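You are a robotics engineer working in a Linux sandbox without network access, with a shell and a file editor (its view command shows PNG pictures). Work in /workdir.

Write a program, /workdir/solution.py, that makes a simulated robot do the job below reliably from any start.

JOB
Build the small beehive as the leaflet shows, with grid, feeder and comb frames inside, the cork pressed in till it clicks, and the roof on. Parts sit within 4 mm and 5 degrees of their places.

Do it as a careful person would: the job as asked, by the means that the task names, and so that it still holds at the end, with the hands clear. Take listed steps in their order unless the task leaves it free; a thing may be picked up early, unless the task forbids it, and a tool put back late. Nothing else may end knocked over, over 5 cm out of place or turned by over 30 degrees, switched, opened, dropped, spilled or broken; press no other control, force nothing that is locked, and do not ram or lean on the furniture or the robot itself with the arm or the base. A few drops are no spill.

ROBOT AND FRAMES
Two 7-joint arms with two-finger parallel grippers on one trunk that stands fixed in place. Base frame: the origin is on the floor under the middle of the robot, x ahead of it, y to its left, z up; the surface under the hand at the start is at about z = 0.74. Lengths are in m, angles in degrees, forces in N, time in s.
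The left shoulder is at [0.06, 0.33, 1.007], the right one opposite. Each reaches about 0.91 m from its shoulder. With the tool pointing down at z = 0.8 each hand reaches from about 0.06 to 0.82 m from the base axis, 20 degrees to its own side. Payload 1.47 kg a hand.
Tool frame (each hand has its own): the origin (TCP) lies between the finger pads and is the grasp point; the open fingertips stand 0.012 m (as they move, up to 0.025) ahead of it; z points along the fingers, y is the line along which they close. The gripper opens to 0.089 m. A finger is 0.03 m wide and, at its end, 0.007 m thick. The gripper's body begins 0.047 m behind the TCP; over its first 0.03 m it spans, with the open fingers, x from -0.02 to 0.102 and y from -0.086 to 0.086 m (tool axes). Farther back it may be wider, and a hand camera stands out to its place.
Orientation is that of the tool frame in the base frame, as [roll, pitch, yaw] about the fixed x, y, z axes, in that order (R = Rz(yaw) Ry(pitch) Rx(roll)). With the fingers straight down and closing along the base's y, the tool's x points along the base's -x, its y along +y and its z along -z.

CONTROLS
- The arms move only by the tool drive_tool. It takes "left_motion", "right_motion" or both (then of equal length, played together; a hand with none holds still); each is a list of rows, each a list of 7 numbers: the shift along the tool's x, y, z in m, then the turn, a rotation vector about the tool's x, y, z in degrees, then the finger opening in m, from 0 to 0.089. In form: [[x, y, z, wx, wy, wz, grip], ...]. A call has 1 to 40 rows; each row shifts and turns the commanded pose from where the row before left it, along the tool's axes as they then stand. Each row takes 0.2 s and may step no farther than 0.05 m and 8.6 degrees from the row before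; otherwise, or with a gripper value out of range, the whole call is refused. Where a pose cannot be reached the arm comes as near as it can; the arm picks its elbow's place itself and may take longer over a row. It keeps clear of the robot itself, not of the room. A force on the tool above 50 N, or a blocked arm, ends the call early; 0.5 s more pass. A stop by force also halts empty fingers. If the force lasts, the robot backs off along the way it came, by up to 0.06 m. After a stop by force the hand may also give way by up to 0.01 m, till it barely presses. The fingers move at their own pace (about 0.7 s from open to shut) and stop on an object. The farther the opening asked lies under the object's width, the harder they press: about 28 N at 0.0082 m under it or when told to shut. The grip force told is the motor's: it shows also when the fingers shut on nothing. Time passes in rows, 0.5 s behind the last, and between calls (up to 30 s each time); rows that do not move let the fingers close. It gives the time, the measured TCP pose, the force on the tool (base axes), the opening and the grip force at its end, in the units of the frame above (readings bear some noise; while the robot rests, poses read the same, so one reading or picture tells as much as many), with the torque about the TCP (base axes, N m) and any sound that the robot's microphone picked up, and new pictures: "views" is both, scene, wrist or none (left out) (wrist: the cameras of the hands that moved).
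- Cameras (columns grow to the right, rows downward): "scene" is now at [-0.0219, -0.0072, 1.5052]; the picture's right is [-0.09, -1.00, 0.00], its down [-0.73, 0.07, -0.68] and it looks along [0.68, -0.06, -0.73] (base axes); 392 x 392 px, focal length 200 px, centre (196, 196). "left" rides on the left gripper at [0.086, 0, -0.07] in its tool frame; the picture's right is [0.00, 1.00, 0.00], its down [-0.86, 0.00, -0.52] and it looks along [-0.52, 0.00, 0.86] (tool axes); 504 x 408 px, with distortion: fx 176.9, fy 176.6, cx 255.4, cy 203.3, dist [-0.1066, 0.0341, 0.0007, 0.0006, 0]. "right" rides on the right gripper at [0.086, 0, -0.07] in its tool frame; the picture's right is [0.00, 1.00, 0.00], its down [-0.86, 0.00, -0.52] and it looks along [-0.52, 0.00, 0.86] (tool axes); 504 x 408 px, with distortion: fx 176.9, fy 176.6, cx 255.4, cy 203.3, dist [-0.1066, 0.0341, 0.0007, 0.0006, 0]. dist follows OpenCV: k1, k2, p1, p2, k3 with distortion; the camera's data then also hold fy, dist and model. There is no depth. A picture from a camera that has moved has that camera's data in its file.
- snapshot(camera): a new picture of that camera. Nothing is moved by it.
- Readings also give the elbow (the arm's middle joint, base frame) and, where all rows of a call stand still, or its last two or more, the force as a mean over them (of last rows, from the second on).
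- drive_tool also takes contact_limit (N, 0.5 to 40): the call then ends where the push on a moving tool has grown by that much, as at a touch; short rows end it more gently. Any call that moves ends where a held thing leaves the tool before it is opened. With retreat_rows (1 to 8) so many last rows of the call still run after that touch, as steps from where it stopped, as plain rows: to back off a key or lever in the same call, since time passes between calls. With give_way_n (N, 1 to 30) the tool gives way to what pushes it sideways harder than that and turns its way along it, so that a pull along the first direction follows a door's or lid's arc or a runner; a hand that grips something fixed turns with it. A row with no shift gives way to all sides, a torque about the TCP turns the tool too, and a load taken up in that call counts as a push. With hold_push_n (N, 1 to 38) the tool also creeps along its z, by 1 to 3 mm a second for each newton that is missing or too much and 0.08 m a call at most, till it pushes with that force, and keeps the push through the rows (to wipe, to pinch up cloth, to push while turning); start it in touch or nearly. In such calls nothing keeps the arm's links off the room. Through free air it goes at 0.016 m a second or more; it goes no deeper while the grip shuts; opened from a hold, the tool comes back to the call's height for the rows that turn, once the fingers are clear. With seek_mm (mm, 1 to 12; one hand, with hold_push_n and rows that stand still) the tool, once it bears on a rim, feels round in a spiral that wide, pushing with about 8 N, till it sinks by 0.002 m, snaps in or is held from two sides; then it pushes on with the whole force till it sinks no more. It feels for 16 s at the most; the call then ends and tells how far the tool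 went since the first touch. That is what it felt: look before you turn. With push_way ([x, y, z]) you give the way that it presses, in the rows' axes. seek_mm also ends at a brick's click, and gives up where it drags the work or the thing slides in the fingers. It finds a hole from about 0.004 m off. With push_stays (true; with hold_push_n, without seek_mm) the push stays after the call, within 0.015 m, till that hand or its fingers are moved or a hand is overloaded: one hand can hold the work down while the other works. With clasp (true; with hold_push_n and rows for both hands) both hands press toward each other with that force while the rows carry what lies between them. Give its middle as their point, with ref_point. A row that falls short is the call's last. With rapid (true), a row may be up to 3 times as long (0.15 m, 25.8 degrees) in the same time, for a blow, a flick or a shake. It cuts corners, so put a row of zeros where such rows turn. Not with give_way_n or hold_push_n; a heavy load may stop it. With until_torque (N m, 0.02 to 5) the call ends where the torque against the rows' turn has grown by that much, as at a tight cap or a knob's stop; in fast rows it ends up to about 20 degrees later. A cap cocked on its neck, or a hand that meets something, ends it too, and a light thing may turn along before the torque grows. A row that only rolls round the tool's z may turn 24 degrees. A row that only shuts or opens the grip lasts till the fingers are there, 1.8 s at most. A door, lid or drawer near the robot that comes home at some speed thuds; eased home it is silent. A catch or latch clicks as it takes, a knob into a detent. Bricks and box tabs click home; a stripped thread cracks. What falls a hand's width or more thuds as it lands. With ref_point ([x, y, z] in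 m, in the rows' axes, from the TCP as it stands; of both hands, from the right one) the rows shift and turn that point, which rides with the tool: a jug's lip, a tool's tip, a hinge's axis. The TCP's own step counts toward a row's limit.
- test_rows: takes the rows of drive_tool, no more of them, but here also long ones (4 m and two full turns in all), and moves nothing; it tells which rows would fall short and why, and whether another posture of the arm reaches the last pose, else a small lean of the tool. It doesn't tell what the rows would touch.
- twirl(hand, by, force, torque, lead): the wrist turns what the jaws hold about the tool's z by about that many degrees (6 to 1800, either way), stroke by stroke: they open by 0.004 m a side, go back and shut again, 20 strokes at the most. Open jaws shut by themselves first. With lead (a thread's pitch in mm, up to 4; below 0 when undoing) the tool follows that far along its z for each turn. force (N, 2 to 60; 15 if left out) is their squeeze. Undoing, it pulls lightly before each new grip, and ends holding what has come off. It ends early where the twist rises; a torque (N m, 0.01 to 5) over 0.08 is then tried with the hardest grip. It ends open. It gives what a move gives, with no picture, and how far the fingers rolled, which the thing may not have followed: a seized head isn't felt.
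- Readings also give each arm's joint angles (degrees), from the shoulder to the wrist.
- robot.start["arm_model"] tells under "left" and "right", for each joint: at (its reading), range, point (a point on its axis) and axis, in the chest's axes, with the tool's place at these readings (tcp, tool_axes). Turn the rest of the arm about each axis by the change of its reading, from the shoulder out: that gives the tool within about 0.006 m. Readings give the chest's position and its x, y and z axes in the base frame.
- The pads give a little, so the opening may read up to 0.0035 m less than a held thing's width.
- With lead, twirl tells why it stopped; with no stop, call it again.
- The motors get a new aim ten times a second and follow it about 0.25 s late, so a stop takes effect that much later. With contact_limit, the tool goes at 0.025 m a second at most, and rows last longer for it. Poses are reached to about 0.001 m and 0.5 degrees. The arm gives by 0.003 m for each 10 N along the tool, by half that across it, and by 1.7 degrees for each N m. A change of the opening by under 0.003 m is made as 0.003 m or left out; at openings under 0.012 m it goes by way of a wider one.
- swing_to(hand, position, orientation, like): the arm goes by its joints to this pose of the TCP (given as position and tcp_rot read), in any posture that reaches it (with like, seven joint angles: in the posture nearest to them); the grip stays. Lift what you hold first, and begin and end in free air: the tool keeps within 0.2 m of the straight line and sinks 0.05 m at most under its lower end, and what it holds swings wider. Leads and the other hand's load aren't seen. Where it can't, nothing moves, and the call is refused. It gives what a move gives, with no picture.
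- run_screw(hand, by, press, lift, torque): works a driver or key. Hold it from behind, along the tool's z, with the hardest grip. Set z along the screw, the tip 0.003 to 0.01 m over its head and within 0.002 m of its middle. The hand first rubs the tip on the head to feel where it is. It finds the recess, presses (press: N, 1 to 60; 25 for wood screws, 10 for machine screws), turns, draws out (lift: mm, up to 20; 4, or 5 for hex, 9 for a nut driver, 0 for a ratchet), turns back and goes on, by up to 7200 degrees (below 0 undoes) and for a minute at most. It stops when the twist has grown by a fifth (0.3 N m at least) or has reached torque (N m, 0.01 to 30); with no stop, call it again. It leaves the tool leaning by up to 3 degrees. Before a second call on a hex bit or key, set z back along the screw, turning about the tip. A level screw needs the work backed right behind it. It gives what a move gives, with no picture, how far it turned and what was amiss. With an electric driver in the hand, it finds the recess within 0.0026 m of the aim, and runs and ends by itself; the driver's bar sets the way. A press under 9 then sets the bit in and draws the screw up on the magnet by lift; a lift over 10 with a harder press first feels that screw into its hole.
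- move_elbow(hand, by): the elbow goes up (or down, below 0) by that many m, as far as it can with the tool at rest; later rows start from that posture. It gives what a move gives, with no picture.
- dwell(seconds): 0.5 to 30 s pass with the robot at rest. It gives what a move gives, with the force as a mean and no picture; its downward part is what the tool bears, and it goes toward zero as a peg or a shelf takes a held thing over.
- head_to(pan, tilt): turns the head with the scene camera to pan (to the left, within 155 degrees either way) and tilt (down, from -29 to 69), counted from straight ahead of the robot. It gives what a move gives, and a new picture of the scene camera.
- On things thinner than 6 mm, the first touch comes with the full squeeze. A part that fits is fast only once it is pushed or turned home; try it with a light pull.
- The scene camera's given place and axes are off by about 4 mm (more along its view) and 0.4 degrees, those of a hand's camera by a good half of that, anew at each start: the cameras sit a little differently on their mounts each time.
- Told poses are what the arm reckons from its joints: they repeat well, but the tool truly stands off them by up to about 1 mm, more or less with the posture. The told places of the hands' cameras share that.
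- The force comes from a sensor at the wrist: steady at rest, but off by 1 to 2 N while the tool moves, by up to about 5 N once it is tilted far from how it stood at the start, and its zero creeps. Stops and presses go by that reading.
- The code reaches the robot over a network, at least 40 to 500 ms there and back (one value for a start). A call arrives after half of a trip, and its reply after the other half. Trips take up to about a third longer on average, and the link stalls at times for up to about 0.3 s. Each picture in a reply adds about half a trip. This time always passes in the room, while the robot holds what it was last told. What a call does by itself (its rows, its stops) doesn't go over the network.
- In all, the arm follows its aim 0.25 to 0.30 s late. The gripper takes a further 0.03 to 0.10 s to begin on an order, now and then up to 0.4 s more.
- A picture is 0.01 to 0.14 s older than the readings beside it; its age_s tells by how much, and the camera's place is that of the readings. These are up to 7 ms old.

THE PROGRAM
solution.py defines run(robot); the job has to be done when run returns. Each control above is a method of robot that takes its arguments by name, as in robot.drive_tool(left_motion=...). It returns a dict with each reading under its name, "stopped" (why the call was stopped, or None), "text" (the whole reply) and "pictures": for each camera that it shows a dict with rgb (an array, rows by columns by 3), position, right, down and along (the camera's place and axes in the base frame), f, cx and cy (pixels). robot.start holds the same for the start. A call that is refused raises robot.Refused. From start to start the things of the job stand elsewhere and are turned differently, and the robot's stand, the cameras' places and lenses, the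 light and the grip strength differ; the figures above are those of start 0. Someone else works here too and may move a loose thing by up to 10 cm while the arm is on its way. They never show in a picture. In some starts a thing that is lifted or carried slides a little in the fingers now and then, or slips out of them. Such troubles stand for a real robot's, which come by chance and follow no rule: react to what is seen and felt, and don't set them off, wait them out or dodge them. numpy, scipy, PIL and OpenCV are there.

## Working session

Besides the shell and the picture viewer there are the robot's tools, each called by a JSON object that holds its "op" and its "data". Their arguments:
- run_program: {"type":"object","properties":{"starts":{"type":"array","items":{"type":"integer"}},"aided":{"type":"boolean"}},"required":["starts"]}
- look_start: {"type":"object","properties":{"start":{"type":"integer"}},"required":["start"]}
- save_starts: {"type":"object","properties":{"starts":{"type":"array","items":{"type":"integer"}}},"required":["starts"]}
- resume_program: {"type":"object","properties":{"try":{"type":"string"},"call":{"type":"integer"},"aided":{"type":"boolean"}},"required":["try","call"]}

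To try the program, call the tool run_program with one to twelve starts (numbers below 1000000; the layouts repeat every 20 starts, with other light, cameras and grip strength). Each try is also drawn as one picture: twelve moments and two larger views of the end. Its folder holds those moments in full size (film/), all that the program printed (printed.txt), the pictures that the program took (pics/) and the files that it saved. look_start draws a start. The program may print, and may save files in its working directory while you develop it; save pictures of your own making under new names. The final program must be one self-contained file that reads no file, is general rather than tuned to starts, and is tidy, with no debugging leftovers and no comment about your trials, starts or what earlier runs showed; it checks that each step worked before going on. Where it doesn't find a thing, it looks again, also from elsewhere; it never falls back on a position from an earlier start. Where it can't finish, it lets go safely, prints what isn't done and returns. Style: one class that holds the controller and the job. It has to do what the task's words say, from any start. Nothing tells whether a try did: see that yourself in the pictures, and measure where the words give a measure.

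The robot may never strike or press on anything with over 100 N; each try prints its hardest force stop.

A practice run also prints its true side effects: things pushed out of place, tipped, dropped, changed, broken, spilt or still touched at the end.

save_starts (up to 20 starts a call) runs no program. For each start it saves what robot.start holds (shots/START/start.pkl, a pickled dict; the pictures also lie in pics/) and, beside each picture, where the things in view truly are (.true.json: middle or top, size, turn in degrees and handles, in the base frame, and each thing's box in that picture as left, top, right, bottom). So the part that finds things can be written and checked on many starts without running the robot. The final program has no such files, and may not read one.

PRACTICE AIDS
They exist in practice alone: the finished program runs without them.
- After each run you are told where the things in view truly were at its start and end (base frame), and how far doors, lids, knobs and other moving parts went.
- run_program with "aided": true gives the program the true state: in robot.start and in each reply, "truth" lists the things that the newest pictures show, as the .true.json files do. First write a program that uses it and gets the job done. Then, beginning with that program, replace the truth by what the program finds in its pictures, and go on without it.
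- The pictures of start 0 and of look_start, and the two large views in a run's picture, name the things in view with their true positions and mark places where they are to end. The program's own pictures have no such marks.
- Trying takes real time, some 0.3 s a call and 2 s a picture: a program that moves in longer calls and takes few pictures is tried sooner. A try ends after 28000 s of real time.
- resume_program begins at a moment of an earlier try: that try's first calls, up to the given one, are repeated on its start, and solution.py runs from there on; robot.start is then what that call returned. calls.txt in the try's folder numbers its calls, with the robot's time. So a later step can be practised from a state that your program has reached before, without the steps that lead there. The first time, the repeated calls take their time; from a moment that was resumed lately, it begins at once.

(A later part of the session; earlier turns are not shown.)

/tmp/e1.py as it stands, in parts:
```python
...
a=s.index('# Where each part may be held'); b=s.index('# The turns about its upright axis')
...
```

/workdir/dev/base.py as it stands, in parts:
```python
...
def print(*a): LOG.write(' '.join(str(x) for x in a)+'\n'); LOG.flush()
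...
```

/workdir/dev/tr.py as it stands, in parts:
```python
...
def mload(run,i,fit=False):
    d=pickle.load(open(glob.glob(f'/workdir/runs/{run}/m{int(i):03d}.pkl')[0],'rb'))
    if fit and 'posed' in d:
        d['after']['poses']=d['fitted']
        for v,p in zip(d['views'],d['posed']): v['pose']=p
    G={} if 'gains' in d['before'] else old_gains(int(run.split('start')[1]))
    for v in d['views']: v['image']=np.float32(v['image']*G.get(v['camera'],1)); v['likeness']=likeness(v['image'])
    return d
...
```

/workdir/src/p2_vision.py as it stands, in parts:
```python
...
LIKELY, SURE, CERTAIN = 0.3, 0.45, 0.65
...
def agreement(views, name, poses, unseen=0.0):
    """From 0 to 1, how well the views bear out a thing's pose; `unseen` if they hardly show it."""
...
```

```bash
cd /workdir; awk -F'[][ ]' '$2>=200 && $2<=275' runs/055_start531/log.txt | cut -c1-260 | head -90
```

```text
[200 489s]    . drive l 26 {'hold_push_n': 8} [0.7745, 0.271, 0.7772] F [2.8, 0.6, 6.3] M [-0.02, -0.02, 0.0] w 0.0
[201 491s]    . drive l 6  [0.7722, 0.2707, 0.8296] F [0.0, 0.2, 0.4] M [-0.03, 0.02, 0.0] w 0.0
[201 491s] SETBACK the white wall 2 lay where it could not be gripped
[202 492s]    . drive l 1  [0.7724, 0.2709, 0.8301] F [0.0, 0.2, 0.1] M [-0.02, 0.03, 0.0] w 0.008
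[203 495s]    . drive l 10  [0.7718, 0.2706, 1.059] F [-0.5, 0.2, -0.1] M [-0.03, -0.05, -0.03] w 0.008
[204 497s]    . drive l 1  [0.7721, 0.2709, 1.0594] F [-0.4, -0.1, 0.2] M [0.01, -0.01, 0.0] w 0.0883
[205 499s]    . swing l 0  [0.2995, 0.5197, 1.0603] F [0.0, -0.2, 0.4] M [0.03, 0.01, 0.0] w 0.0883
[208 504s]    . swing l 0  [0.36, 0.4598, 1.0306] F [-0.5, 0.3, 0.2] M [-0.03, -0.06, 0.0] w 0.0883
[209 508s]    . swing l 0  [0.4197, 0.4001, 0.9999] F [-0.6, -0.2, 0.2] M [0.03, -0.08, 0.01] w 0.0883
[211 511s]    . swing l 0  [0.6001, 0.3598, 1.0008] F [-0.2, 0.1, 0.1] M [-0.01, -0.03, 0.0] w 0.0883
[213 514s]    . swing l 0  [0.58, 0.0494, 0.9999] F [-0.4, -0.3, -0.3] M [0.06, -0.05, 0.01] w 0.0883
[215 517s]    . swing l 0  [0.4197, 0.0201, 1.0001] F [-0.2, 0.0, 0.0] M [0.01, -0.01, 0.01] w 0.0883
[217 521s]    . swing l 0  [0.4203, 0.0199, 1.0001] F [-0.1, -0.3, 0.4] M [0.04, -0.01, 0.0] w 0.0883
[218 525s]    . swing l 0  [0.4204, 0.0199, 1.0001] F [-0.7, 0.0, 0.5] M [0.01, -0.11, 0.0] w 0.0883
[220 528s]    . drive l 10  [0.4198, 0.0204, 1.0608] F [-0.5, -0.2, 0.4] M [0.03, -0.06, 0.0] w 0.0883
[221 531s]    . swing l 0  [0.299, 0.5204, 1.0603] F [0.1, -0.3, -0.2] M [0.04, 0.02, -0.02] w 0.0883
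[222 533s]    . swing r 0  [0.4209, -0.4003, 1.0] F [-0.2, 0.4, 0.2] M [-0.06, -0.06, 0.0] w 0.0887
[224 536s]    . swing r 0  [0.6008, -0.3601, 1.0001] F [0.0, 0.1, 0.0] M [-0.03, -0.02, 0.01] w 0.0887
[226 539s]    . swing r 0  [0.5799, -0.0497, 1.0001] F [-0.1, 0.0, 0.2] M [-0.02, -0.04, 0.0] w 0.0887
[228 542s]    . swing r 0  [0.4194, -0.0201, 1.0003] F [-0.1, 0.2, 0.0] M [-0.04, -0.04, -0.01] w 0.0887
[230 547s]    . swing r 0  [0.4199, -0.0208, 1.0004] F [-0.2, 0.1, 0.0] M [-0.03, -0.05, 0.01] w 0.0887
[231 550s]    . swing r 0  [0.42, -0.0206, 1.0002] F [0.4, 0.3, 0.0] M [-0.05, 0.01, 0.0] w 0.0887
[233 554s]    . drive r 10  [0.4196, -0.0209, 1.0603] F [-0.1, 0.3, 0.2] M [-0.05, -0.04, 0.01] w 0.0887
[234 556s]    . swing r 0  [0.2991, -0.5208, 1.0602] F [-0.3, 0.4, 0.3] M [-0.05, -0.06, 0.01] w 0.0887
[234 556s]  find m22 hive True (646.9 -112.0 809.0 0.0 0.0 84.1) 0.83
[234 556s]  find m22 rack True (559.2 207.7 771.5 0.0 0.0 -84.0) 0.78
[234 556s]  find m22 leaflet True (906.5 -97.6 874.3 -23.5 24.3 -89.8) 0.96
[234 556s]  find m22 grid True (486.1 273.8 799.5 0.0 0.0 -84.0) 0.82
[234 556s]  find m22 feeder True (473.8 -71.9 781.9 0.0 0.0 12.5) 0.81
[234 556s]  find m22 frame 1 True (501.4 126.8 796.0 0.0 0.0 -84.0) 0.64
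[234 556s]  find m22 frame 2 True (436.4 119.8 796.0 0.0 0.0 -84.0) 0.66
[234 556s]  find m22 frame 3 True (420.4 266.7 796.0 0.0 0.0 -83.9) 0.67
[234 556s]  find m22 gate True (729.6 60.3 753.3 106.2 -10.0 -95.3) 0.77
[234 556s]  find m22 cover True (438.7 -433.6 752.0 -0.0 -0.0 -90.3) 0.90
[234 556s]  find m22 cork True (498.8 -177.4 752.0 -0.0 -0.0 -159.7) 0.80
[234 556s]  find m22 roof True (734.2 -461.6 774.5 -0.0 -0.0 -157.8) 0.79
[234 556s]  find m22 white wall 2 True (779.6 275.0 744.1 -65.7 72.7 -73.2) 0.82
[234 556s] INPLACE white wall 2 False (-62.4 -500.1 -11.6 -68.7 -68.8 70.5) truth [-107.6 -502.6  -56. ] yaw 1 tilt 90
[234 556s] INPLACE white wall 2 False (62.4 500.1 -11.6 -68.5 68.4 -68.9) truth [107.6 502.6 -56. ] yaw 1 tilt 90
[234 556s]  plan white wall 2 14.2 left w90 lean0 (-20.0 -10.6 45.0 0.0 127.3 127.3) right w8 lean0 (18.9 -0.0 78.7 -179.6 0.0 11.8)
[235 581s]    . swing l 0  [0.709, 0.2983, 1.061] F [-0.7, -0.5, 1.0] M [0.07, -0.08, -0.01] w 0.0883
[236 583s]    . drive l 10  [0.7713, 0.2951, 0.8745] F [-0.4, -0.6, 1.0] M [0.08, -0.04, 0.01] w 0.0883
[237 583s]  m23 l | white wall 2 0.81 (-0.1 -1.0 1.5 -0.7 0.0 1.1) 
[238 585s]    . drive l 1  [0.7712, 0.295, 0.8743] F [-0.2, -0.3, 0.5] M [0.04, -0.02, -0.01] w 0.0883
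[239 587s]    . drive l 7  [0.7774, 0.2937, 0.8057] F [-0.1, -0.1, 0.3] M [0.02, 0.0, -0.01] w 0.0883
[240 587s]  m24 ll | white wall 2 0.91 (-1.1 -0.3 0.0 -0.0 0.0 -1.7) 
[241 589s]    . drive l 2  [0.7787, 0.294, 0.8024] F [-0.1, -0.2, 0.1] M [0.02, 0.01, 0.0] w 0.0883
[241 589s]   ! left hand out of reach, approached as far as the arm can: row 1 (row 1: the arm is stretched; short by 0.01 m and 3.0 degrees) []
[241 589s] SETBACK the left hand was held up
[242 592s]    . drive l 10  [0.6995, 0.2977, 1.0603] F [-0.7, -0.3, 1.3] M [0.05, -0.08, -0.01] w 0.0883
[243 595s]    . swing l 0  [0.2996, 0.5199, 1.0602] F [-0.2, 0.0, 0.2] M [0.01, -0.02, 0.0] w 0.0883
[246 600s]    . swing l 0  [0.4197, 0.4008, 1.0002] F [-0.4, -0.5, -0.3] M [0.08, -0.04, 0.0] w 0.0883
[248 603s]    . swing l 0  [0.6, 0.3606, 1.0001] F [0.1, 0.0, 0.3] M [0.0, 0.03, 0.0] w 0.0883
[250 605s]    . swing l 0  [0.5794, 0.0502, 1.0006] F [-0.2, -0.8, 0.3] M [0.11, 0.0, 0.01] w 0.0883
[252 610s]    . swing l 0  [0.4203, 0.0198, 0.9996] F [-0.4, -0.4, 0.4] M [0.06, -0.04, -0.01] w 0.0883
[254 614s]    . swing l 0  [0.4204, 0.0199, 0.9997] F [-0.2, 0.2, -0.1] M [-0.03, -0.01, -0.01] w 0.0883
[255 617s]    . swing l 0  [0.4206, 0.0197, 0.9999] F [-0.3, -0.5, 0.6] M [0.08, -0.03, 0.0] w 0.0883
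[257 621s]    . drive l 10  [0.42, 0.0201, 1.06] F [-0.4, -0.2, 0.2] M [0.03, -0.05, -0.01] w 0.0883
[258 623s]    . swing l 0  [0.2999, 0.5199, 1.06] F [-0.4, -0.4, 0.7] M [0.08, -0.06, -0.01] w 0.0883
[259 625s]    . swing r 0  [0.4198, -0.4001, 1.0003] F [0.0, 0.1, 0.1] M [-0.03, -0.03, 0.01] w 0.0887
[261 628s]    . swing r 0  [0.6002, -0.3599, 1.0] F [-0.5, 0.5, 0.3] M [-0.09, -0.08, 0.01] w 0.0887
[263 631s]    . swing r 0  [0.5803, -0.0503, 1.0] F [0.2, 1.0, 0.4] M [-0.12, -0.01, 0.02] w 0.0887
[265 634s]    . swing r 0  [0.4195, -0.0204, 0.9999] F [-0.2, 0.2, 0.0] M [-0.03, -0.05, 0.02] w 0.0887
[267 638s]    . swing r 0  [0.4199, -0.0208, 0.9999] F [-0.1, 0.3, 0.2] M [-0.05, -0.04, 0.02] w 0.0887
[268 642s]    . swing r 0  [0.4202, -0.0205, 0.9996] F [-0.1, 0.4, 0.0] M [-0.06, -0.03, 0.03] w 0.0887
[270 645s]    . drive r 10  [0.42, -0.0207, 1.0602] F [0.2, 0.5, -0.2] M [-0.06, 0.01, 0.01] w 0.0887
[271 648s]    . swing r 0  [0.3006, -0.5204, 1.0599] F [0.3, 0.3, 0.1] M [-0.04, 0.02, 0.02] w 0.0887
[271 648s]  find m25 hive True (646.9 -112.0 809.0 0.0 0.0 84.1) 0.82
[271 648s]  find m25 rack True (559.1 207.8 771.5 0.0 0.0 -84.0) 0.78
[271 648s]  find m25 leaflet True (906.2 -97.5 874.4 -23.4 24.1 -89.8) 0.97
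[271 648s]  find m25 grid True (486.0 273.8 799.5 0.0 0.0 -84.0) 0.81
[271 648s]  find m25 feeder True (473.7 -71.9 781.9 0.0 0.0 12.5) 0.81
[271 648s]  find m25 frame 1 True (501.3 126.9 796.0 0.0 0.0 -84.0) 0.64
[271 648s]  find m25 frame 2 True (436.3 119.8 796.0 0.0 0.0 -84.0) 0.65
[271 648s]  find m25 frame 3 True (420.5 266.8 796.0 0.0 0.0 -84.0) 0.68
[271 648s]  find m25 gate True (729.5 60.5 753.3 106.1 -9.9 -95.4) 0.76
[271 648s]  find m25 cover True (438.8 -433.8 752.0 -0.0 -0.0 -90.3) 0.89
[271 648s]  find m25 cork True (498.8 -177.4 752.0 -0.0 -0.0 -159.8) 0.78
[271 648s]  find m25 roof True (734.2 -461.5 774.5 -0.0 -0.0 -157.8) 0.81
[271 648s]  find m25 white wall 2 True (779.8 275.3 744.4 -65.7 72.8 -73.1) 0.84
[271 648s] INPLACE white wall 2 False (-62.6 -500.3 -11.2 -68.8 -68.8 70.5) truth [-107.6 -502.5  -56. ] yaw 1 tilt 90
[271 648s] INPLACE white wall 2 False (62.6 500.3 -11.2 -68.5 68.5 -68.8) truth [107.6 502.5 -56. ] yaw 1 tilt 90
[271 648s]  plan white wall 2 17.1 left w90 lean0 (-20.0 -10.6 45.0 0.0 127.3 127.3) right w8 lean0 (18.9 -0.0 78.7 -179.6 0.0 11.8)
[272 681s]    . swing l 0  [0.7081, 0.2978, 1.0598] F [-0.4, 0.0, 0.0] M [0.01, -0.03, -0.02] w 0.0883
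[273 684s]    . drive l 10  [0.7714, 0.2969, 0.8752] F [0.2, 0.0, 0.2] M [0.01, 0.05, -0.01] w 0.0883
[274 684s]  m26 l | white wall 2 0.81 (-0.7 -0.5 1.0 0.0 0.1 0.1) 
[275 686s]    . drive l 1  [0.7712, 0.2968, 0.8752] F [-0.3, 0.1, 0.2] M [-0.01, -0.03, -0.01] w 0.0883
```

```bash
cd /workdir
cat dev/base.py; cat dev/v20.py; cat dev/sv.py | head -40
```

```text
import numpy as np, pickle, cv2
from scipy.spatial.transform import Rotation as Rot
CAM_P=np.array([0.086,0,-0.07])
CAM_R=np.array([[0,1,0],[-0.8563,0,-0.5165],[-0.5165,0,0.8563]]).T
def unit(v): v=np.asarray(v,float); return v/np.linalg.norm(v)
def down(yaw):
    return Rot.from_euler('z',yaw,degrees=True).as_matrix()@np.diag([-1.,1,-1])
def cam_pose(eye,target,right):
    a=unit(np.array(target)-np.array(eye)); r=np.array(right,float); r=unit(r-a*(r@a)); d=np.cross(a,r)
    R=np.column_stack([r,d,a])@CAM_R.T
    return np.array(eye)-R@CAM_P,R
LOG=open('log.txt','w')
def print(*a): LOG.write(' '.join(str(x) for x in a)+'\n'); LOG.flush()
class Dev:
    def __init__(s,robot):
        s.r=robot; s.last=robot.start; s.n=0
        s.cmd={h:s.pose(h) for h in('left','right')}
        s.grip={h:min(0.089,s.last[h+'_grip_width']) for h in('left','right')}
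        s.pics=[]
    def pose(s,h):
        return np.array(s.last[h+'_position']),Rot.from_euler('xyz',s.last[h+'_tcp_rot'],degrees=True).as_matrix()
    def rows(s,h,p,R,g=None,step=0.04,ang=8):
        p0,R0=s.cmd[h]
        rv=Rot.from_matrix(R0.T@R).as_rotvec()
        n=max(1,int(np.ceil(max(np.linalg.norm(p-p0)/step,np.degrees(np.linalg.norm(rv))/ang))))
        if g is not None: s.grip[h]=g
        out=[]
        for i in range(n):
            Ri=R0@Rot.from_rotvec(rv*i/n).as_matrix()
            out.append([float(x) for x in [*(Ri.T@(p-p0)/n),*np.degrees(rv/n),s.grip[h]]])
        s.cmd[h]=(np.array(p,float),R)
        return out
    def go(s,h,p,R=None,g=None,step=0.04,ang=8,**k):
        if R is None: R=s.cmd[h][1]
        p=np.array(p,float)
        rows=s.rows(h,p,R,g,step,ang)
        for i in range(0,len(rows),40):
            s.last=s.r.drive_tool(**{h+'_motion':rows[i:i+40]},**k)
            if s.last['stopped']: break
        q,Q=s.pose(h)
        e=np.degrees(Rot.from_matrix(Q@R.T).as_rotvec())
        print(h,'t',s.last['time_s'],'at',q,'err',np.round((q-p)*1000,1),np.round(e,1),'F',s.last[h+'_force'],'w',s.last[h+'_grip_width'],s.last['stopped'],s.last[h+'_joint angles'])
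        if s.last['stopped'] or np.linalg.norm(q-p)>0.004: print(s.last['text']); s.cmd[h]=(q,Q)
        return s.last
    def snap(s,c,tag=''):
        r=s.r.snapshot(camera=c); p=r['pictures'][c]; p['truth']=r.get('truth'); p['tag']=tag; p['cam']=c
        if c!='scene': p['tool']=s.pose(c); p['w']=s.last[c+'_grip_width']
        s.pics.append(p); return p
    def look(s,h,eye,target,right,tag=''):
        s.go(h,*cam_pose(eye,target,right)); return s.snap(h,tag)
    def save(s):
        pickle.dump(s.pics,open('pics.pkl','wb'))
"""lookalike table: v20.py RUN m name"""
from tr import *
from PIL import Image
d=mload(sys.argv[1],sys.argv[2]); name=sys.argv[3]; views=d['views']
P=pickle.load(open(f'/workdir/runs/{sys.argv[1]}/m{int(sys.argv[4]):03d}.pkl','rb'))['before']['poses']
known=without(P,name); gains=[evidence(v,known) for v in views]; size=np.sort(model(name)['size'])[1]
spans=(3*WIDE_SPAN,2*WIDE_SPAN,3,2) if size>.12 else (5,3,2); R=[]
for o in lookalikes(name):
    pose=P[name]@o
    _,f,_=fit_edges(views,{**known,name:pose},[([name],shift(*middle(name,pose)),spread(max(5,size**2/MM/2),10))],(WIDE_SPAN,)+spans)
    a,s,c=agreement(views,name,f),support(name,f),colour_scores(views,gains,name,f[name][None])[0]
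    print(p6(f[name]@shift(*model(name)['middle'])),f[name][:3,2].round(2),f'{a:.2f} {s:.2f} {c:.3f} {(a*s)**3*c*sum(len(visible_edges(v,name,f)) for v in views):.1f}'); R.append(f)
px=[len(visible_edges(v,name,P)) for v in views]; idx=np.argsort(px)[::-1][:4]
Image.fromarray(np.vstack([np.hstack([overlay(views[i],f,3,[name],(330,300)) for i in idx]) for f in (R[0],)])).save('/tmp/a.png')
"""sv.py runs..: replay the survey offline"""
from tr import *
import tr,re
from multiprocessing import Pool
def one(r):
    d=mload(r,1); b=builder(d); V=d['views']; g=b.gains
    tr.white_balance=lambda v:1; b.view=lambda c:None; b.look_round=lambda l:V
    t=time.process_time(); b.survey()
    L=open(f'/workdir/runs/{r}/log.txt').read(); out=[]
    for n in ('hive','rack','leaflet','roof','cover','feeder','cork','gate','frame 1','frame 3'):
        m=re.search(rf'find m1 {n} True \(([^)]*)\)',L)
        e=f"/{length(np.array(m[1].split()[:3],float)-1000*middle(n,b.poses[n])):.0f}" if m and n in b.poses else ''
        out.append(f"{n[:3]} {agreement(V,n,b.poses):.2f}{e}" if n in b.poses else n+' MISSING')
    return f"{r}: "+' '.join(out)+f' {time.process_time()-t:.0f}s'
if __name__=='__main__':
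    with Pool(2) as P:
        for x in P.imap(one,[a.split('/')[-1] for a in sys.argv[1:]]): print(x,flush=True)
```

```bash
cd /workdir/dev; cat tr.py | head -60; export OMP_NUM_THREADS=1 OPENBLAS_NUM_THREADS=1 PYTHONPATH=.:$PYTHONPATH
cat > v22.py <<'E'
"""agreement of built parts in look_again view sets: v22.py runs.."""
from tr import *
import re
from multiprocessing import Pool
def one(r):
    out=[]
    L=open(f'/workdir/runs/{r}/log.txt').read()
    for m in sorted(set(map(int,re.findall(r'find m(\d+) hive',L)))):
        try: d=mload(r,m)
        except Exception as e: continue
        st=d['after']; built=st['built']; built=list(built.values()) if isinstance(built,dict) else built
        if not built: continue
        out.append(f"{r} m{m} "+' '.join(f"{n[:2]+n[-1]} {agreement(d['views'],n,st['poses'],-1):.2f}" for n in built))
    return out
if __name__=='__main__':
    with Pool(2) as P:
        for x in P.imap(one,[a.split('/')[-1] for a in sys.argv[1:]]):
            for l in x[:6]: print(l,flush=True)
E
timeout 550 python3 v22.py ../runs/055_start{521,524,526,529,533,537,539} ../runs/053_start{500,504,508,512,515}
```

```text
"""dev helpers: load the sources, truth poses"""
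import sys,glob,json,pickle,time
sys.path.insert(0,'/workdir/dev')
import vis
for f in sorted(glob.glob('/workdir/src/p*.py')): exec(compile(open(f).read(),f,'exec'))
NAMES={'hive floor':'hive','yellow hive wall':'yellow wall','blue hive wall':'blue wall','white hive wall':'white wall','red queen grid':'grid','comb frame':'frame','green entrance gate':'gate','bee feeder':'feeder','inner cover':'cover','hive roof':'roof','cork':'cork','panel board':'rack','leaflet':'leaflet'}
def truth_poses(things):
    out={};seen=set();cnt={}
    for t in things:
        k=(t['name'],tuple(t['centre']))
        if k in seen or t['name'] not in NAMES: continue
        seen.add(k); n=NAMES[t['name']]
        if n in('white wall','frame'): cnt[n]=cnt.get(n,0)+1; n+=f' {cnt[n]}'
        R=turn('z',t['yaw'])
        if n=='leaflet': R=R@shift(0,-0.018,0)@turn('x',-30)
        if n=='gate':
            if t['tilt'] in(90,83): continue
            R=R@turn('x',t['tilt'])
        out[n]=shift(*t['centre'])@R@shift(*-model(n)['middle'])
    return out
def shot(s):
    d=pickle.load(open(f'/workdir/shots/{s}/start.pkl','rb'))
    th=sum([json.load(open(f'/workdir/shots/{s}/pics/000_{c}.true.json'))['things'] for c in('scene','right','left')],[])
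    tools={}
    for h in HANDS:
        T=shift(*d[h+'_position']); T[:3,:3]=Rotation.from_euler('xyz',d[h+'_tcp_rot'],degrees=True).as_matrix(); tools[h]=T
    V=[make_view(c,p,[(tools[h],hand_boxes(0.089)[:-2] if h==c else hand_boxes(0.089)) for h in HANDS]) for c,p in d['pictures'].items()]
    return V,truth_poses(th)
def overlay(v,poses,f=2,names=None,crop=None):
    im=vis.up(np.clip(v['image'],0,255).astype(np.uint8),f); pts=[]
    for n in names or poses:
        e=model(n)['edges'][visible_edges(v,n,poses)]; u=project(v,apply(poses[n],e[:,0])); pts+=list(u)
        for a in u:
            x,y=np.round((a+0.5)*f-0.5).astype(int); im[y:y+1+(f>2),x:x+1+(f>2)]=(255,0,255)
    if crop:
        c=((np.min(pts,0)+np.max(pts,0))/2*f).astype(int) if pts else np.array([250*f,200*f]); w,h=crop; x=np.clip(c[0]-w//2,0,im.shape[1]-w); y=np.clip(c[1]-h//2,0,im.shape[0]-h); im=im[y:y+h,x:x+w]
    return im if v['camera']=='scene' else im[::-1,::-1]
def p6(T): return np.round(np.r_[T[:3,3]*1000,Rotation.from_matrix(T[:3,:3]).as_rotvec(degrees=True)],1)
np.set_printoptions(suppress=True,linewidth=170)
def pic_view(p):
    c=p['cam']; W=p.get('widths',{h:0.089 for h in HANDS})
    return make_view(c,p,[(p['tools'][h],hand_boxes(W[h])[:-2] if h==c else hand_boxes(W[h])) for h in HANDS])
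def survey(run,n=9):
    P=vis.load(run)[:n]
    return [pic_view(p) for p in P],truth_poses(sum([p['truth'] or [] for p in P],[]))
@functools.lru_cache(None)
def old_gains(s): return {v['camera']:white_balance(v) for v in shot(s)[0]}
def mload(run,i,fit=False):
    d=pickle.load(open(glob.glob(f'/workdir/runs/{run}/m{int(i):03d}.pkl')[0],'rb'))
    if fit and 'posed' in d:
        d['after']['poses']=d['fitted']
        for v,p in zip(d['views'],d['posed']): v['pose']=p
    G={} if 'gains' in d['before'] else old_gains(int(run.split('start')[1]))
    for v in d['views']: v['image']=np.float32(v['image']*G.get(v['camera'],1)); v['likeness']=likeness(v['image'])
    return d
class _R: start={}; Refused=Exception
def builder(d,which='before'):
    import copy
    b=HiveBuilder(_R); vars(b).update(copy.deepcopy(d[which])); b.reading=d['reading']; return b
055_start521 m14 yel 0.74 bll 0.70
055_start521 m45 yel 0.79 bll 0.70 wh1 0.82 wh2 0.85 grd 0.88 fer 0.80 fr2 0.59
055_start521 m58 yel 0.78 bll 0.51 wh1 0.83 wh2 0.86 grd 0.91 fer 0.81 fr2 0.64 fr3 0.71 fr1 0.61
055_start521 m69 yel 0.81 bll 0.52 wh1 0.80 wh2 0.83 grd 0.93 fer 0.81 fr2 0.70 fr3 0.68 fr1 0.59 gae 0.81
055_start521 m77 yel 0.80 bll 0.70 wh1 0.73 wh2 0.76 grd -1.00 fer -1.00 fr2 -1.00 fr3 -1.00 fr1 -1.00 gae 0.81 cor 0.94
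055_start521 m81 yel 0.82 bll 0.75 wh1 0.80 wh2 0.76 grd -1.00 fer -1.00 fr2 -1.00 fr3 -1.00 fr1 -1.00 gae 0.84 cor 0.87
055_start524 m14 yel 0.78 bll 0.85
055_start524 m43 yel 0.81 bll 0.84 wh1 0.98 wh2 0.86 grd 0.88 fer 0.83 fr2 0.65
055_start524 m56 yel 0.81 bll 0.85 wh1 0.99 wh2 0.90 grd 0.87 fer 0.85 fr2 0.76 fr1 0.64 fr3 0.74
055_start524 m67 yel 0.77 bll 0.88 wh1 0.95 wh2 0.88 grd 0.91 fer 0.83 fr2 0.75 fr1 0.56 fr3 0.66 gae 0.67
055_start526 m14 yel 0.74 bll 0.58
055_start526 m32 yel 0.82 bll 0.91 wh1 0.69 wh2 0.97 grd 0.97
055_start526 m33 yel 0.85 bll 0.87 wh1 0.91 wh2 0.82 grd 0.90
055_start526 m34 yel 0.82 bll 0.90 wh1 0.69 wh2 0.93 grd 0.96
055_start526 m35 yel 0.87 bll 0.85 wh1 0.88 wh2 0.88 grd 0.86
055_start526 m36 yel 0.81 bll 0.90 wh1 0.69 wh2 0.96 grd 0.97
055_start529 m14 yel 0.78 bll 0.84
055_start529 m35 yel 0.81 bll 0.82 wh1 0.92 wh2 0.92 grd 0.93
055_start529 m49 yel 0.80 bll 0.80 wh1 0.96 wh2 0.87 grd 0.96 fer 0.81 fr3 0.68
055_start529 m62 yel 0.83 bll 0.52 wh1 0.95 wh2 0.94 grd 0.97 fer 0.80 fr3 0.71 fr2 0.85 fr1 0.80
055_start529 m63 yel 0.83 bll 0.52 wh1 0.94 wh2 0.93 grd 0.98 fer 0.80 fr3 0.71 fr2 0.83 fr1 0.76
055_start529 m64 yel 0.84 bll 0.50 wh1 0.94 wh2 0.95 grd 0.97 fer 0.78 fr3 0.70 fr2 0.84 fr1 0.78
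055_start533 m24 yel 0.85 bll 0.81 wh1 0.86 wh2 0.94
055_start533 m32 yel 0.82 bll 0.84 wh1 0.87 wh2 0.89 grd 0.91
055_start533 m46 yel 0.84 bll 0.83 wh1 0.92 wh2 0.89 grd 0.98 fer 0.88 fr2 0.68
055_start533 m61 yel 0.85 bll 0.46 wh1 0.92 wh2 0.93 grd 0.95 fer 0.86 fr2 0.72 fr1 0.64 fr3 0.76
055_start533 m64 yel 0.85 bll 0.48 wh1 0.92 wh2 0.94 grd 0.95 fer 0.87 fr2 0.75 fr1 0.66 fr3 0.75
055_start533 m67 yel 0.86 bll 0.48 wh1 0.93 wh2 0.95 grd 0.96 fer 0.87 fr2 0.73 fr1 0.64 fr3 0.73
055_start537 m29 yel 0.79 bll 0.79 wh1 0.87 wh2 0.84 grd 0.85
055_start537 m42 yel 0.81 bll 0.78 wh1 0.84 wh2 0.82 grd 0.81 fer 0.82 fr3 0.62
055_start537 m66 yel 0.69 bll 0.46 wh1 0.08 wh2 0.89 grd 0.14 fer 0.08 fr3 0.42 fr1 0.69 fr2 0.66 gae 0.81
055_start539 m39 yel 0.85 bll 0.83 wh2 0.95 wh1 0.91 grd 0.98 fer 0.85 fr3 0.77
055_start539 m54 yel 0.81 bll 0.79 wh2 0.95 wh1 0.92 grd 0.97 fer 0.84 fr3 0.81 fr1 0.88 fr2 0.76
055_start539 m55 yel 0.80 bll 0.73 wh2 0.96 wh1 0.90 grd 0.98 fer 0.82 fr3 0.79 fr1 0.87 fr2 0.77
055_start539 m56 yel 0.81 bll 0.78 wh2 0.96 wh1 0.93 grd 0.97 fer 0.83 fr3 0.79 fr1 0.87 fr2 0.76
055_start539 m57 yel 0.82 bll 0.75 wh2 0.94 wh1 0.93 grd 0.98 fer 0.84 fr3 0.78 fr1 0.86 fr2 0.77
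055_start539 m58 yel 0.81 bll 0.78 wh2 0.94 wh1 0.88 grd 0.98 fer 0.84 fr3 0.79 fr1 0.86 fr2 0.73
053_start500 m29 yel 0.74 bll 0.83 wh2 0.95 wh1 0.96 grd 0.88
053_start500 m32 yel 0.76 bll 0.81 wh2 0.93 wh1 0.92 grd 0.84
053_start500 m56 yel 0.70 bll 0.85 wh2 0.95 wh1 0.84 grd 0.93 fer 0.80 fr2 0.76 fr1 0.71 fr3 0.73
053_start500 m67 yel 0.67 bll 0.85 wh2 0.91 wh1 0.85 grd 0.94 fer 0.80 fr2 0.76 fr1 0.71 fr3 0.73 gae 0.61
053_start500 m70 yel 0.72 bll 0.85 wh2 0.92 wh1 0.92 grd 0.95 fer 0.78 fr2 0.76 fr1 0.69 fr3 0.73 gae 0.72
053_start504 m29 yel 0.77 bll 0.78 wh1 0.88 wh2 0.83 grd 0.88
053_start504 m53 yel 0.76 bll 0.85 wh1 0.85 wh2 0.83 grd 0.84 fer 0.77 fr2 0.70 fr1 0.62 fr3 0.64
053_start504 m64 yel 0.83 bll 0.84 wh1 0.87 wh2 0.82 grd 0.85 fer 0.77 fr2 0.73 fr1 0.57 fr3 0.59 gae 0.77
053_start504 m69 yel 0.14 bll 0.04 wh1 0.11 wh2 0.16 grd 0.19 fer 0.08 fr2 0.32 fr1 0.21 fr3 0.16 gae 0.21
053_start504 m70 yel 0.78 bll 0.65 wh1 1.00 wh2 0.86 grd 1.00 fer 0.69 fr2 0.75 fr1 0.82 fr3 0.91 gae 0.42
053_start504 m73 yel 0.82 bll 0.78 wh1 0.82 wh2 0.88 grd 0.86 fer 0.75 fr2 0.70 fr1 0.75 fr3 0.75 gae 0.67
053_start508 m29 yel 0.75 bll 0.82 wh1 0.91 wh2 0.94 grd 0.89
053_start508 m52 yel 0.79 bll 0.87 wh1 0.74 wh2 0.85 grd 0.92 fer 0.76 fr2 0.63 fr1 0.67 fr3 0.65
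053_start508 m55 yel 0.78 bll 0.88 wh1 0.71 wh2 0.87 grd 0.85 fer 0.80 fr2 0.64 fr1 0.64 fr3 0.68
053_start508 m65 yel 0.77 bll 0.86 wh1 0.66 wh2 0.85 grd 0.82 fer 0.81 fr2 0.54 fr1 0.57 fr3 0.61 gae 0.87
053_start512 m31 yel 0.76 bll 0.78 wh1 0.83 wh2 0.85 grd 0.88
053_start512 m54 yel 0.69 bll 0.78 wh1 0.84 wh2 0.91 grd 0.78 fer 0.75 fr2 0.72 fr1 0.66 fr3 0.67
053_start512 m57 yel 0.75 bll 0.83 wh1 0.92 wh2 0.90 grd 0.85 fer 0.75 fr2 0.75 fr1 0.68 fr3 0.69
053_start512 m60 yel 0.75 bll 0.81 wh1 0.88 wh2 0.91 grd 0.82 fer 0.75 fr2 0.73 fr1 0.67 fr3 0.68
053_start512 m63 yel 0.73 bll 0.79 wh1 0.91 wh2 0.89 grd 0.83 fer 0.74 fr2 0.75 fr1 0.68 fr3 0.67
053_start512 m66 yel 0.75 bll 0.81 wh1 0.88 wh2 0.90 grd 0.80 fer 0.75 fr2 0.74 fr1 0.66 fr3 0.66
053_start515 m29 yel 0.73 bll 0.81 wh2 0.94 wh1 0.85 grd 0.86
053_start515 m30 yel 0.73 bll 0.82 wh2 0.95 wh1 0.86 grd 0.87
053_start515 m31 yel 0.72 bll 0.82 wh2 0.95 wh1 0.84 grd 0.86
053_start515 m32 yel 0.73 bll 0.81 wh2 0.93 wh1 0.85 grd 0.85
053_start515 m33 yel 0.74 bll 0.80 wh2 0.93 wh1 0.85 grd 0.84
053_start515 m61 yel 0.75 bll 0.87 wh2 0.97 wh1 0.90 grd 0.88 fer 0.79 fr3 0.71 fr2 0.69 fr1 0.71
```

```bash
cd /workdir
for r in 529 533; do echo == $r; grep -E 'FORCED|SETBACK|find m[0-9]+ (gate|cork) |plan (gate|cork)|inspect|hold_push' runs/055_start$r/log.txt | awk -F'[][ ]' '$2>400' | grep -vE "find m[0-9]+ $([ $r = 529 ] && echo cork || echo gate)" | cut -c1-170 | head -34; done
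```

```text
== 529
[408 848s]  find m49 gate True (693.9 348.3 752.4 -79.6 -84.9 -109.5) 0.77
[467 982s]  plan gate 6.7 left w3 lean0 (27.4 0.0 30.0 -0.0 -97.5 -0.0) right w18 lean0 (-0.0 -24.6 76.8 -123.4 123.4 8.1)
[480 1009s] SETBACK the gate has left the fingers
[512 1070s]  find m62 gate True (819.2 245.1 753.9 -2.4 -94.9 -57.0) 0.66
[512 1070s]  plan gate inf
[512 1070s]  plan gate inf
[512 1070s]  plan gate inf
[512 1070s]  plan gate inf
[519 1122s]    . drive l 36 {'hold_push_n': 8} [0.6933, 0.3098, 0.7688] F [4.1, -2.6, 8.0] M [-0.02, -0.19, 0.06] w 0.0
[520 1124s] SETBACK the gate lay where it could not be gripped
[553 1184s]  find m63 gate True (800.1 229.2 754.5 3.4 -95.0 -49.9) 0.70
[553 1184s]  plan gate inf
[553 1184s]  plan gate inf
[553 1184s]  plan gate inf
[553 1184s]  plan gate inf
[560 1239s]    . drive l 36 {'hold_push_n': 8} [0.6866, 0.3357, 0.7688] F [3.4, -3.7, 8.3] M [-0.05, -0.16, 0.08] w 0.0
[561 1241s] SETBACK the gate lay where it could not be gripped
[594 1303s]  find m64 gate True (792.6 219.1 754.3 13.7 -92.5 -39.4) 0.75
[594 1303s]  plan gate inf
[594 1303s]  plan gate inf
[594 1303s]  plan gate inf
[594 1303s]  plan gate inf
[602 1361s]    . drive l 36 {'hold_push_n': 8} [0.6495, 0.1813, 0.7689] F [3.7, 1.9, 7.9] M [0.11, -0.16, 0.04] w 0.0
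[603 1363s] SETBACK the gate lay where it could not be gripped
[636 1428s]  find m65 gate True (774.3 183.8 753.6 22.6 -88.2 -28.5) 0.70
[636 1428s]  plan gate inf
[636 1428s]  plan gate inf
[636 1428s]  plan gate inf
[636 1428s]  plan gate inf
[636 1428s] SETBACK there is no way to fetch the gate
[664 1508s]  find m66 gate True (775.2 183.4 753.5 22.6 -88.2 -28.8) 0.74
[664 1508s]  plan gate inf
[664 1508s]  plan gate inf
[664 1508s]  plan gate inf
== 533
[464 990s]  plan gate 9.9 left w66 lean-3 (8.2 16.3 33.0 -8.1 -123.4 123.4) right w18 lean0 (-0.0 -24.6 76.8 -123.4 123.4 8.1)
[478 1020s]  plan gate 5.9 left w66 lean0 (8.2 16.3 33.0 -8.1 -123.4 123.4) right w18 lean0 (-0.0 -24.6 76.8 -123.4 123.4 8.1)
[479 1021s] FORCED DROP gate 0.01 (642.7 411.2 928.8 58.5 76.6 80.3)
[481 1024s] SETBACK the gate was dropped on purpose
[513 1086s]  find m61 cork True (763.4 -198.7 752.0 -0.0 -0.0 -144.0) 0.70
[513 1086s]  plan gate 5.7 left w18 lean0 (-0.0 -34.6 66.0 -90.7 -90.7 -52.4)
[523 1128s]  plan gate 4.2 left w18 lean0 (-0.0 -34.6 66.0 -90.7 -90.7 -52.4)
[524 1133s] SETBACK the gate has left the fingers
[556 1190s]  find m64 cork True (763.6 -199.0 752.0 -0.0 -0.0 -144.0) 0.72
[556 1190s]  plan gate 5.7 left w18 lean0 (-0.0 -37.9 69.2 -95.8 -95.8 -47.3)
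[566 1229s] SETBACK the gate has left the fingers
[598 1283s]  find m67 cork True (763.7 -199.0 752.0 -0.0 -0.0 -144.0) 0.67
[598 1283s]  plan gate 6.0 left w18 lean0 (-0.0 -37.9 69.2 -95.8 -95.8 -47.3)
[608 1322s]  plan gate 3.2 left w18 lean0 (-0.0 -37.9 69.2 -95.8 -95.8 -47.3)
[673 1433s]  plan cork 1.3 right w28 lean0 (1.5 -2.6 39.6 -86.7 -150.2 -5.7)
[685 1463s]  plan cork 0.1 right w29 lean0 (1.5 -2.6 39.6 -86.7 -150.2 -5.7)
[686 1472s] FORCED DROP cork 0.36 (715.5 -188.3 910.1 0.3 0.1 -146.4)
[688 1475s] SETBACK the cork was dropped on purpose
[719 1532s]  find m82 cork True (774.1 39.2 754.9 -70.5 -69.6 66.4) 0.74
[741 1601s]  inspect m83 5 (773.9 38.9 755.1 68.1 -71.1 -71.1) axis [-1.    0.04  0.  ] 0.90
[741 1601s]  plan cork inf
[741 1601s]  plan cork inf
[741 1601s]  plan cork inf
[741 1601s]  plan cork inf
[748 1654s]    . drive l 25 {'hold_push_n': 8} [0.6835, 0.0946, 0.7686] F [3.5, -2.9, 8.4] M [0.03, -0.03, 0.0] w 0.0
[749 1656s] SETBACK the cork lay where it could not be gripped
[782 1713s]  find m84 cork True (777.8 65.9 752.1 60.5 167.1 0.0) 0.87
[804 1787s]  inspect m85 5 (777.8 67.0 752.3 180.0 -0.9 -0.0) axis [-0. -0. -1.] 0.88
[804 1787s]  plan cork inf
[804 1787s]  plan cork inf
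[804 1787s]  plan cork inf
[804 1787s]  plan cork inf
[812 1843s]    . drive l 25 {'hold_push_n': 8} [0.6814, 0.0992, 0.7684] F [5.5, -5.2, 7.2] M [0.06, -0.06, -0.05] w 0.0
[813 1845s] SETBACK the cork lay where it could not be gripped
```

```bash
cd /workdir/dev; cat mc.py; cat slips.py; ls ../runs | tr '\n' ' '
```

```text
"""offline: share of random flat-lying parts that have a plan"""
from t4 import *
r=np.random.default_rng(int(sys.argv[1]))
for name in sys.argv[2:]:
    res=[]; t0=time.time()
    for k in range(16):
        s=[0,1,6,19,9,5][k%6]; T=world(s); T.pop('leaflet')
        for n in PLACES:
            if n==name: break
            T[n]=T['hive']@PLACES[n]
        if name not in T: continue
        a,b=T[name][:3,3],T['hive'][:3,3]
        while True:
            c=a+(b-a)*r.uniform()+r.normal(size=3)*0.06
            P=shift(*c)@turn('z',r.uniform(0,360))@turn('y' if name=='feeder' and k%2 else 'x',r.choice([90,-90]))@shift(*-model(name)['middle'])
            P[2,3]+=TABLE-apply(P,model(name)['corners'])[:,2].min()
            cl=clearance(P,model(name)['boxes'],opaque(without(T,name)))[0]
            if cl>0.002: break
        T[name]=P; p=plan_move(name,T,PLACES[name])
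        res.append(f'{cl*1000:.0f}:{p.cost:.1f}'+''.join(f'{g.hand[0]}{g.width*1000:.0f}' for g in p.grips))
    print(name,*res,round((time.time()-t0)/16,1),'s',flush=True)
import glob,re
n=0
for d in sorted(glob.glob('/workdir/runs/01[4-9]*')+glob.glob('/workdir/runs/0[2-9]*')):
    try: L=open(d+'/log.txt').read().split('\n')
    except OSError: continue
    n+=sum(' took ' in l for l in L)
    for i,l in enumerate(L):
        if 'has left the fingers' in l:
            j=max([k for k in range(i) if ' took ' in L[k]],default=0)
            calls=[x.split()[3][0]+x.split()[4]+x.split()[5] for x in L[j:i] if re.search(r' \. (drive|swing)',x)]
            t=lambda x:int(re.search(r' (\d+)s\]',x)[1])
            print(d[-11:].strip('/'),l.split('the ')[1].split(' has')[0],'+%ds'%(t(l)-t(L[j])),' '.join(calls[:7]),end=' | ')
print('\ngrasps',n)
002_start1 003_start6 004_start1 004_start10 004_start13 004_start6 005_start1 006_start18 007_start11 007_start19 007_start2 007_start4 007_start9 008_start6 009_start6 010_start6 011_start6 012_start1 012_start2 012_start8 013_start1 014_start1 014_start2 014_start4 014_start8 015_start0 015_start11 015_start12 015_start2 015_start3 015_start5 016_start3 017_start23 018_start23 019_start19 019_start6 020_start0 020_start10 020_start11 020_start2 020_start3 020_start4 020_start5 020_start7 020_start8 020_start9 021_start6 022_start1 022_start12 022_start13 022_start14 022_start6 023_start15 023_start16 023_start17 023_start18 023_start19 024_start11 024_start3 024_start8 024_start9 025_start3 025_start8 025_start9 026_start8 027_start8 028_start8 029_start9 030_start3 031_start3 032_start3 033_start0 033_start10 033_start2 033_start4 033_start5 033_start7 034_start4 035_start11 035_start12 035_start14 035_start16 036_start100 036_start101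 036_start102 036_start103 036_start104 036_start105 036_start106 036_start107 036_start108 036_start109 037_start107 037_start108 038_start107 039_start107 040_start107 041_start110 041_start111 041_start112 041_start113 041_start114 041_start115 041_start116 041_start117 041_start118 041_start119 042_start112 044_start152 045_start120 045_start121 045_start122 045_start123 045_start124 045_start125 045_start126 045_start127 045_start128 045_start129 045_start131 045_start133 046_start200 046_start201 046_start202 046_start203 046_start204 046_start205 046_start206 046_start207 046_start208 046_start209 047_start203 048_start203 049_start310 049_start311 049_start312 049_start313 049_start314 049_start315 049_start316 049_start317 049_start318 049_start319 050_start400 050_start401 050_start402 050_start403 050_start404 050_start405 050_start406 050_start407 050_start408 050_start409 051_start408 052_start408 053_start500 053_start504 053_start508 053_start511 053_start512 053_start515 053_start516 053_start518 054_start512 055_start521 055_start524 055_start526 055_start529 055_start531 055_start533 055_start537 055_start539 
```

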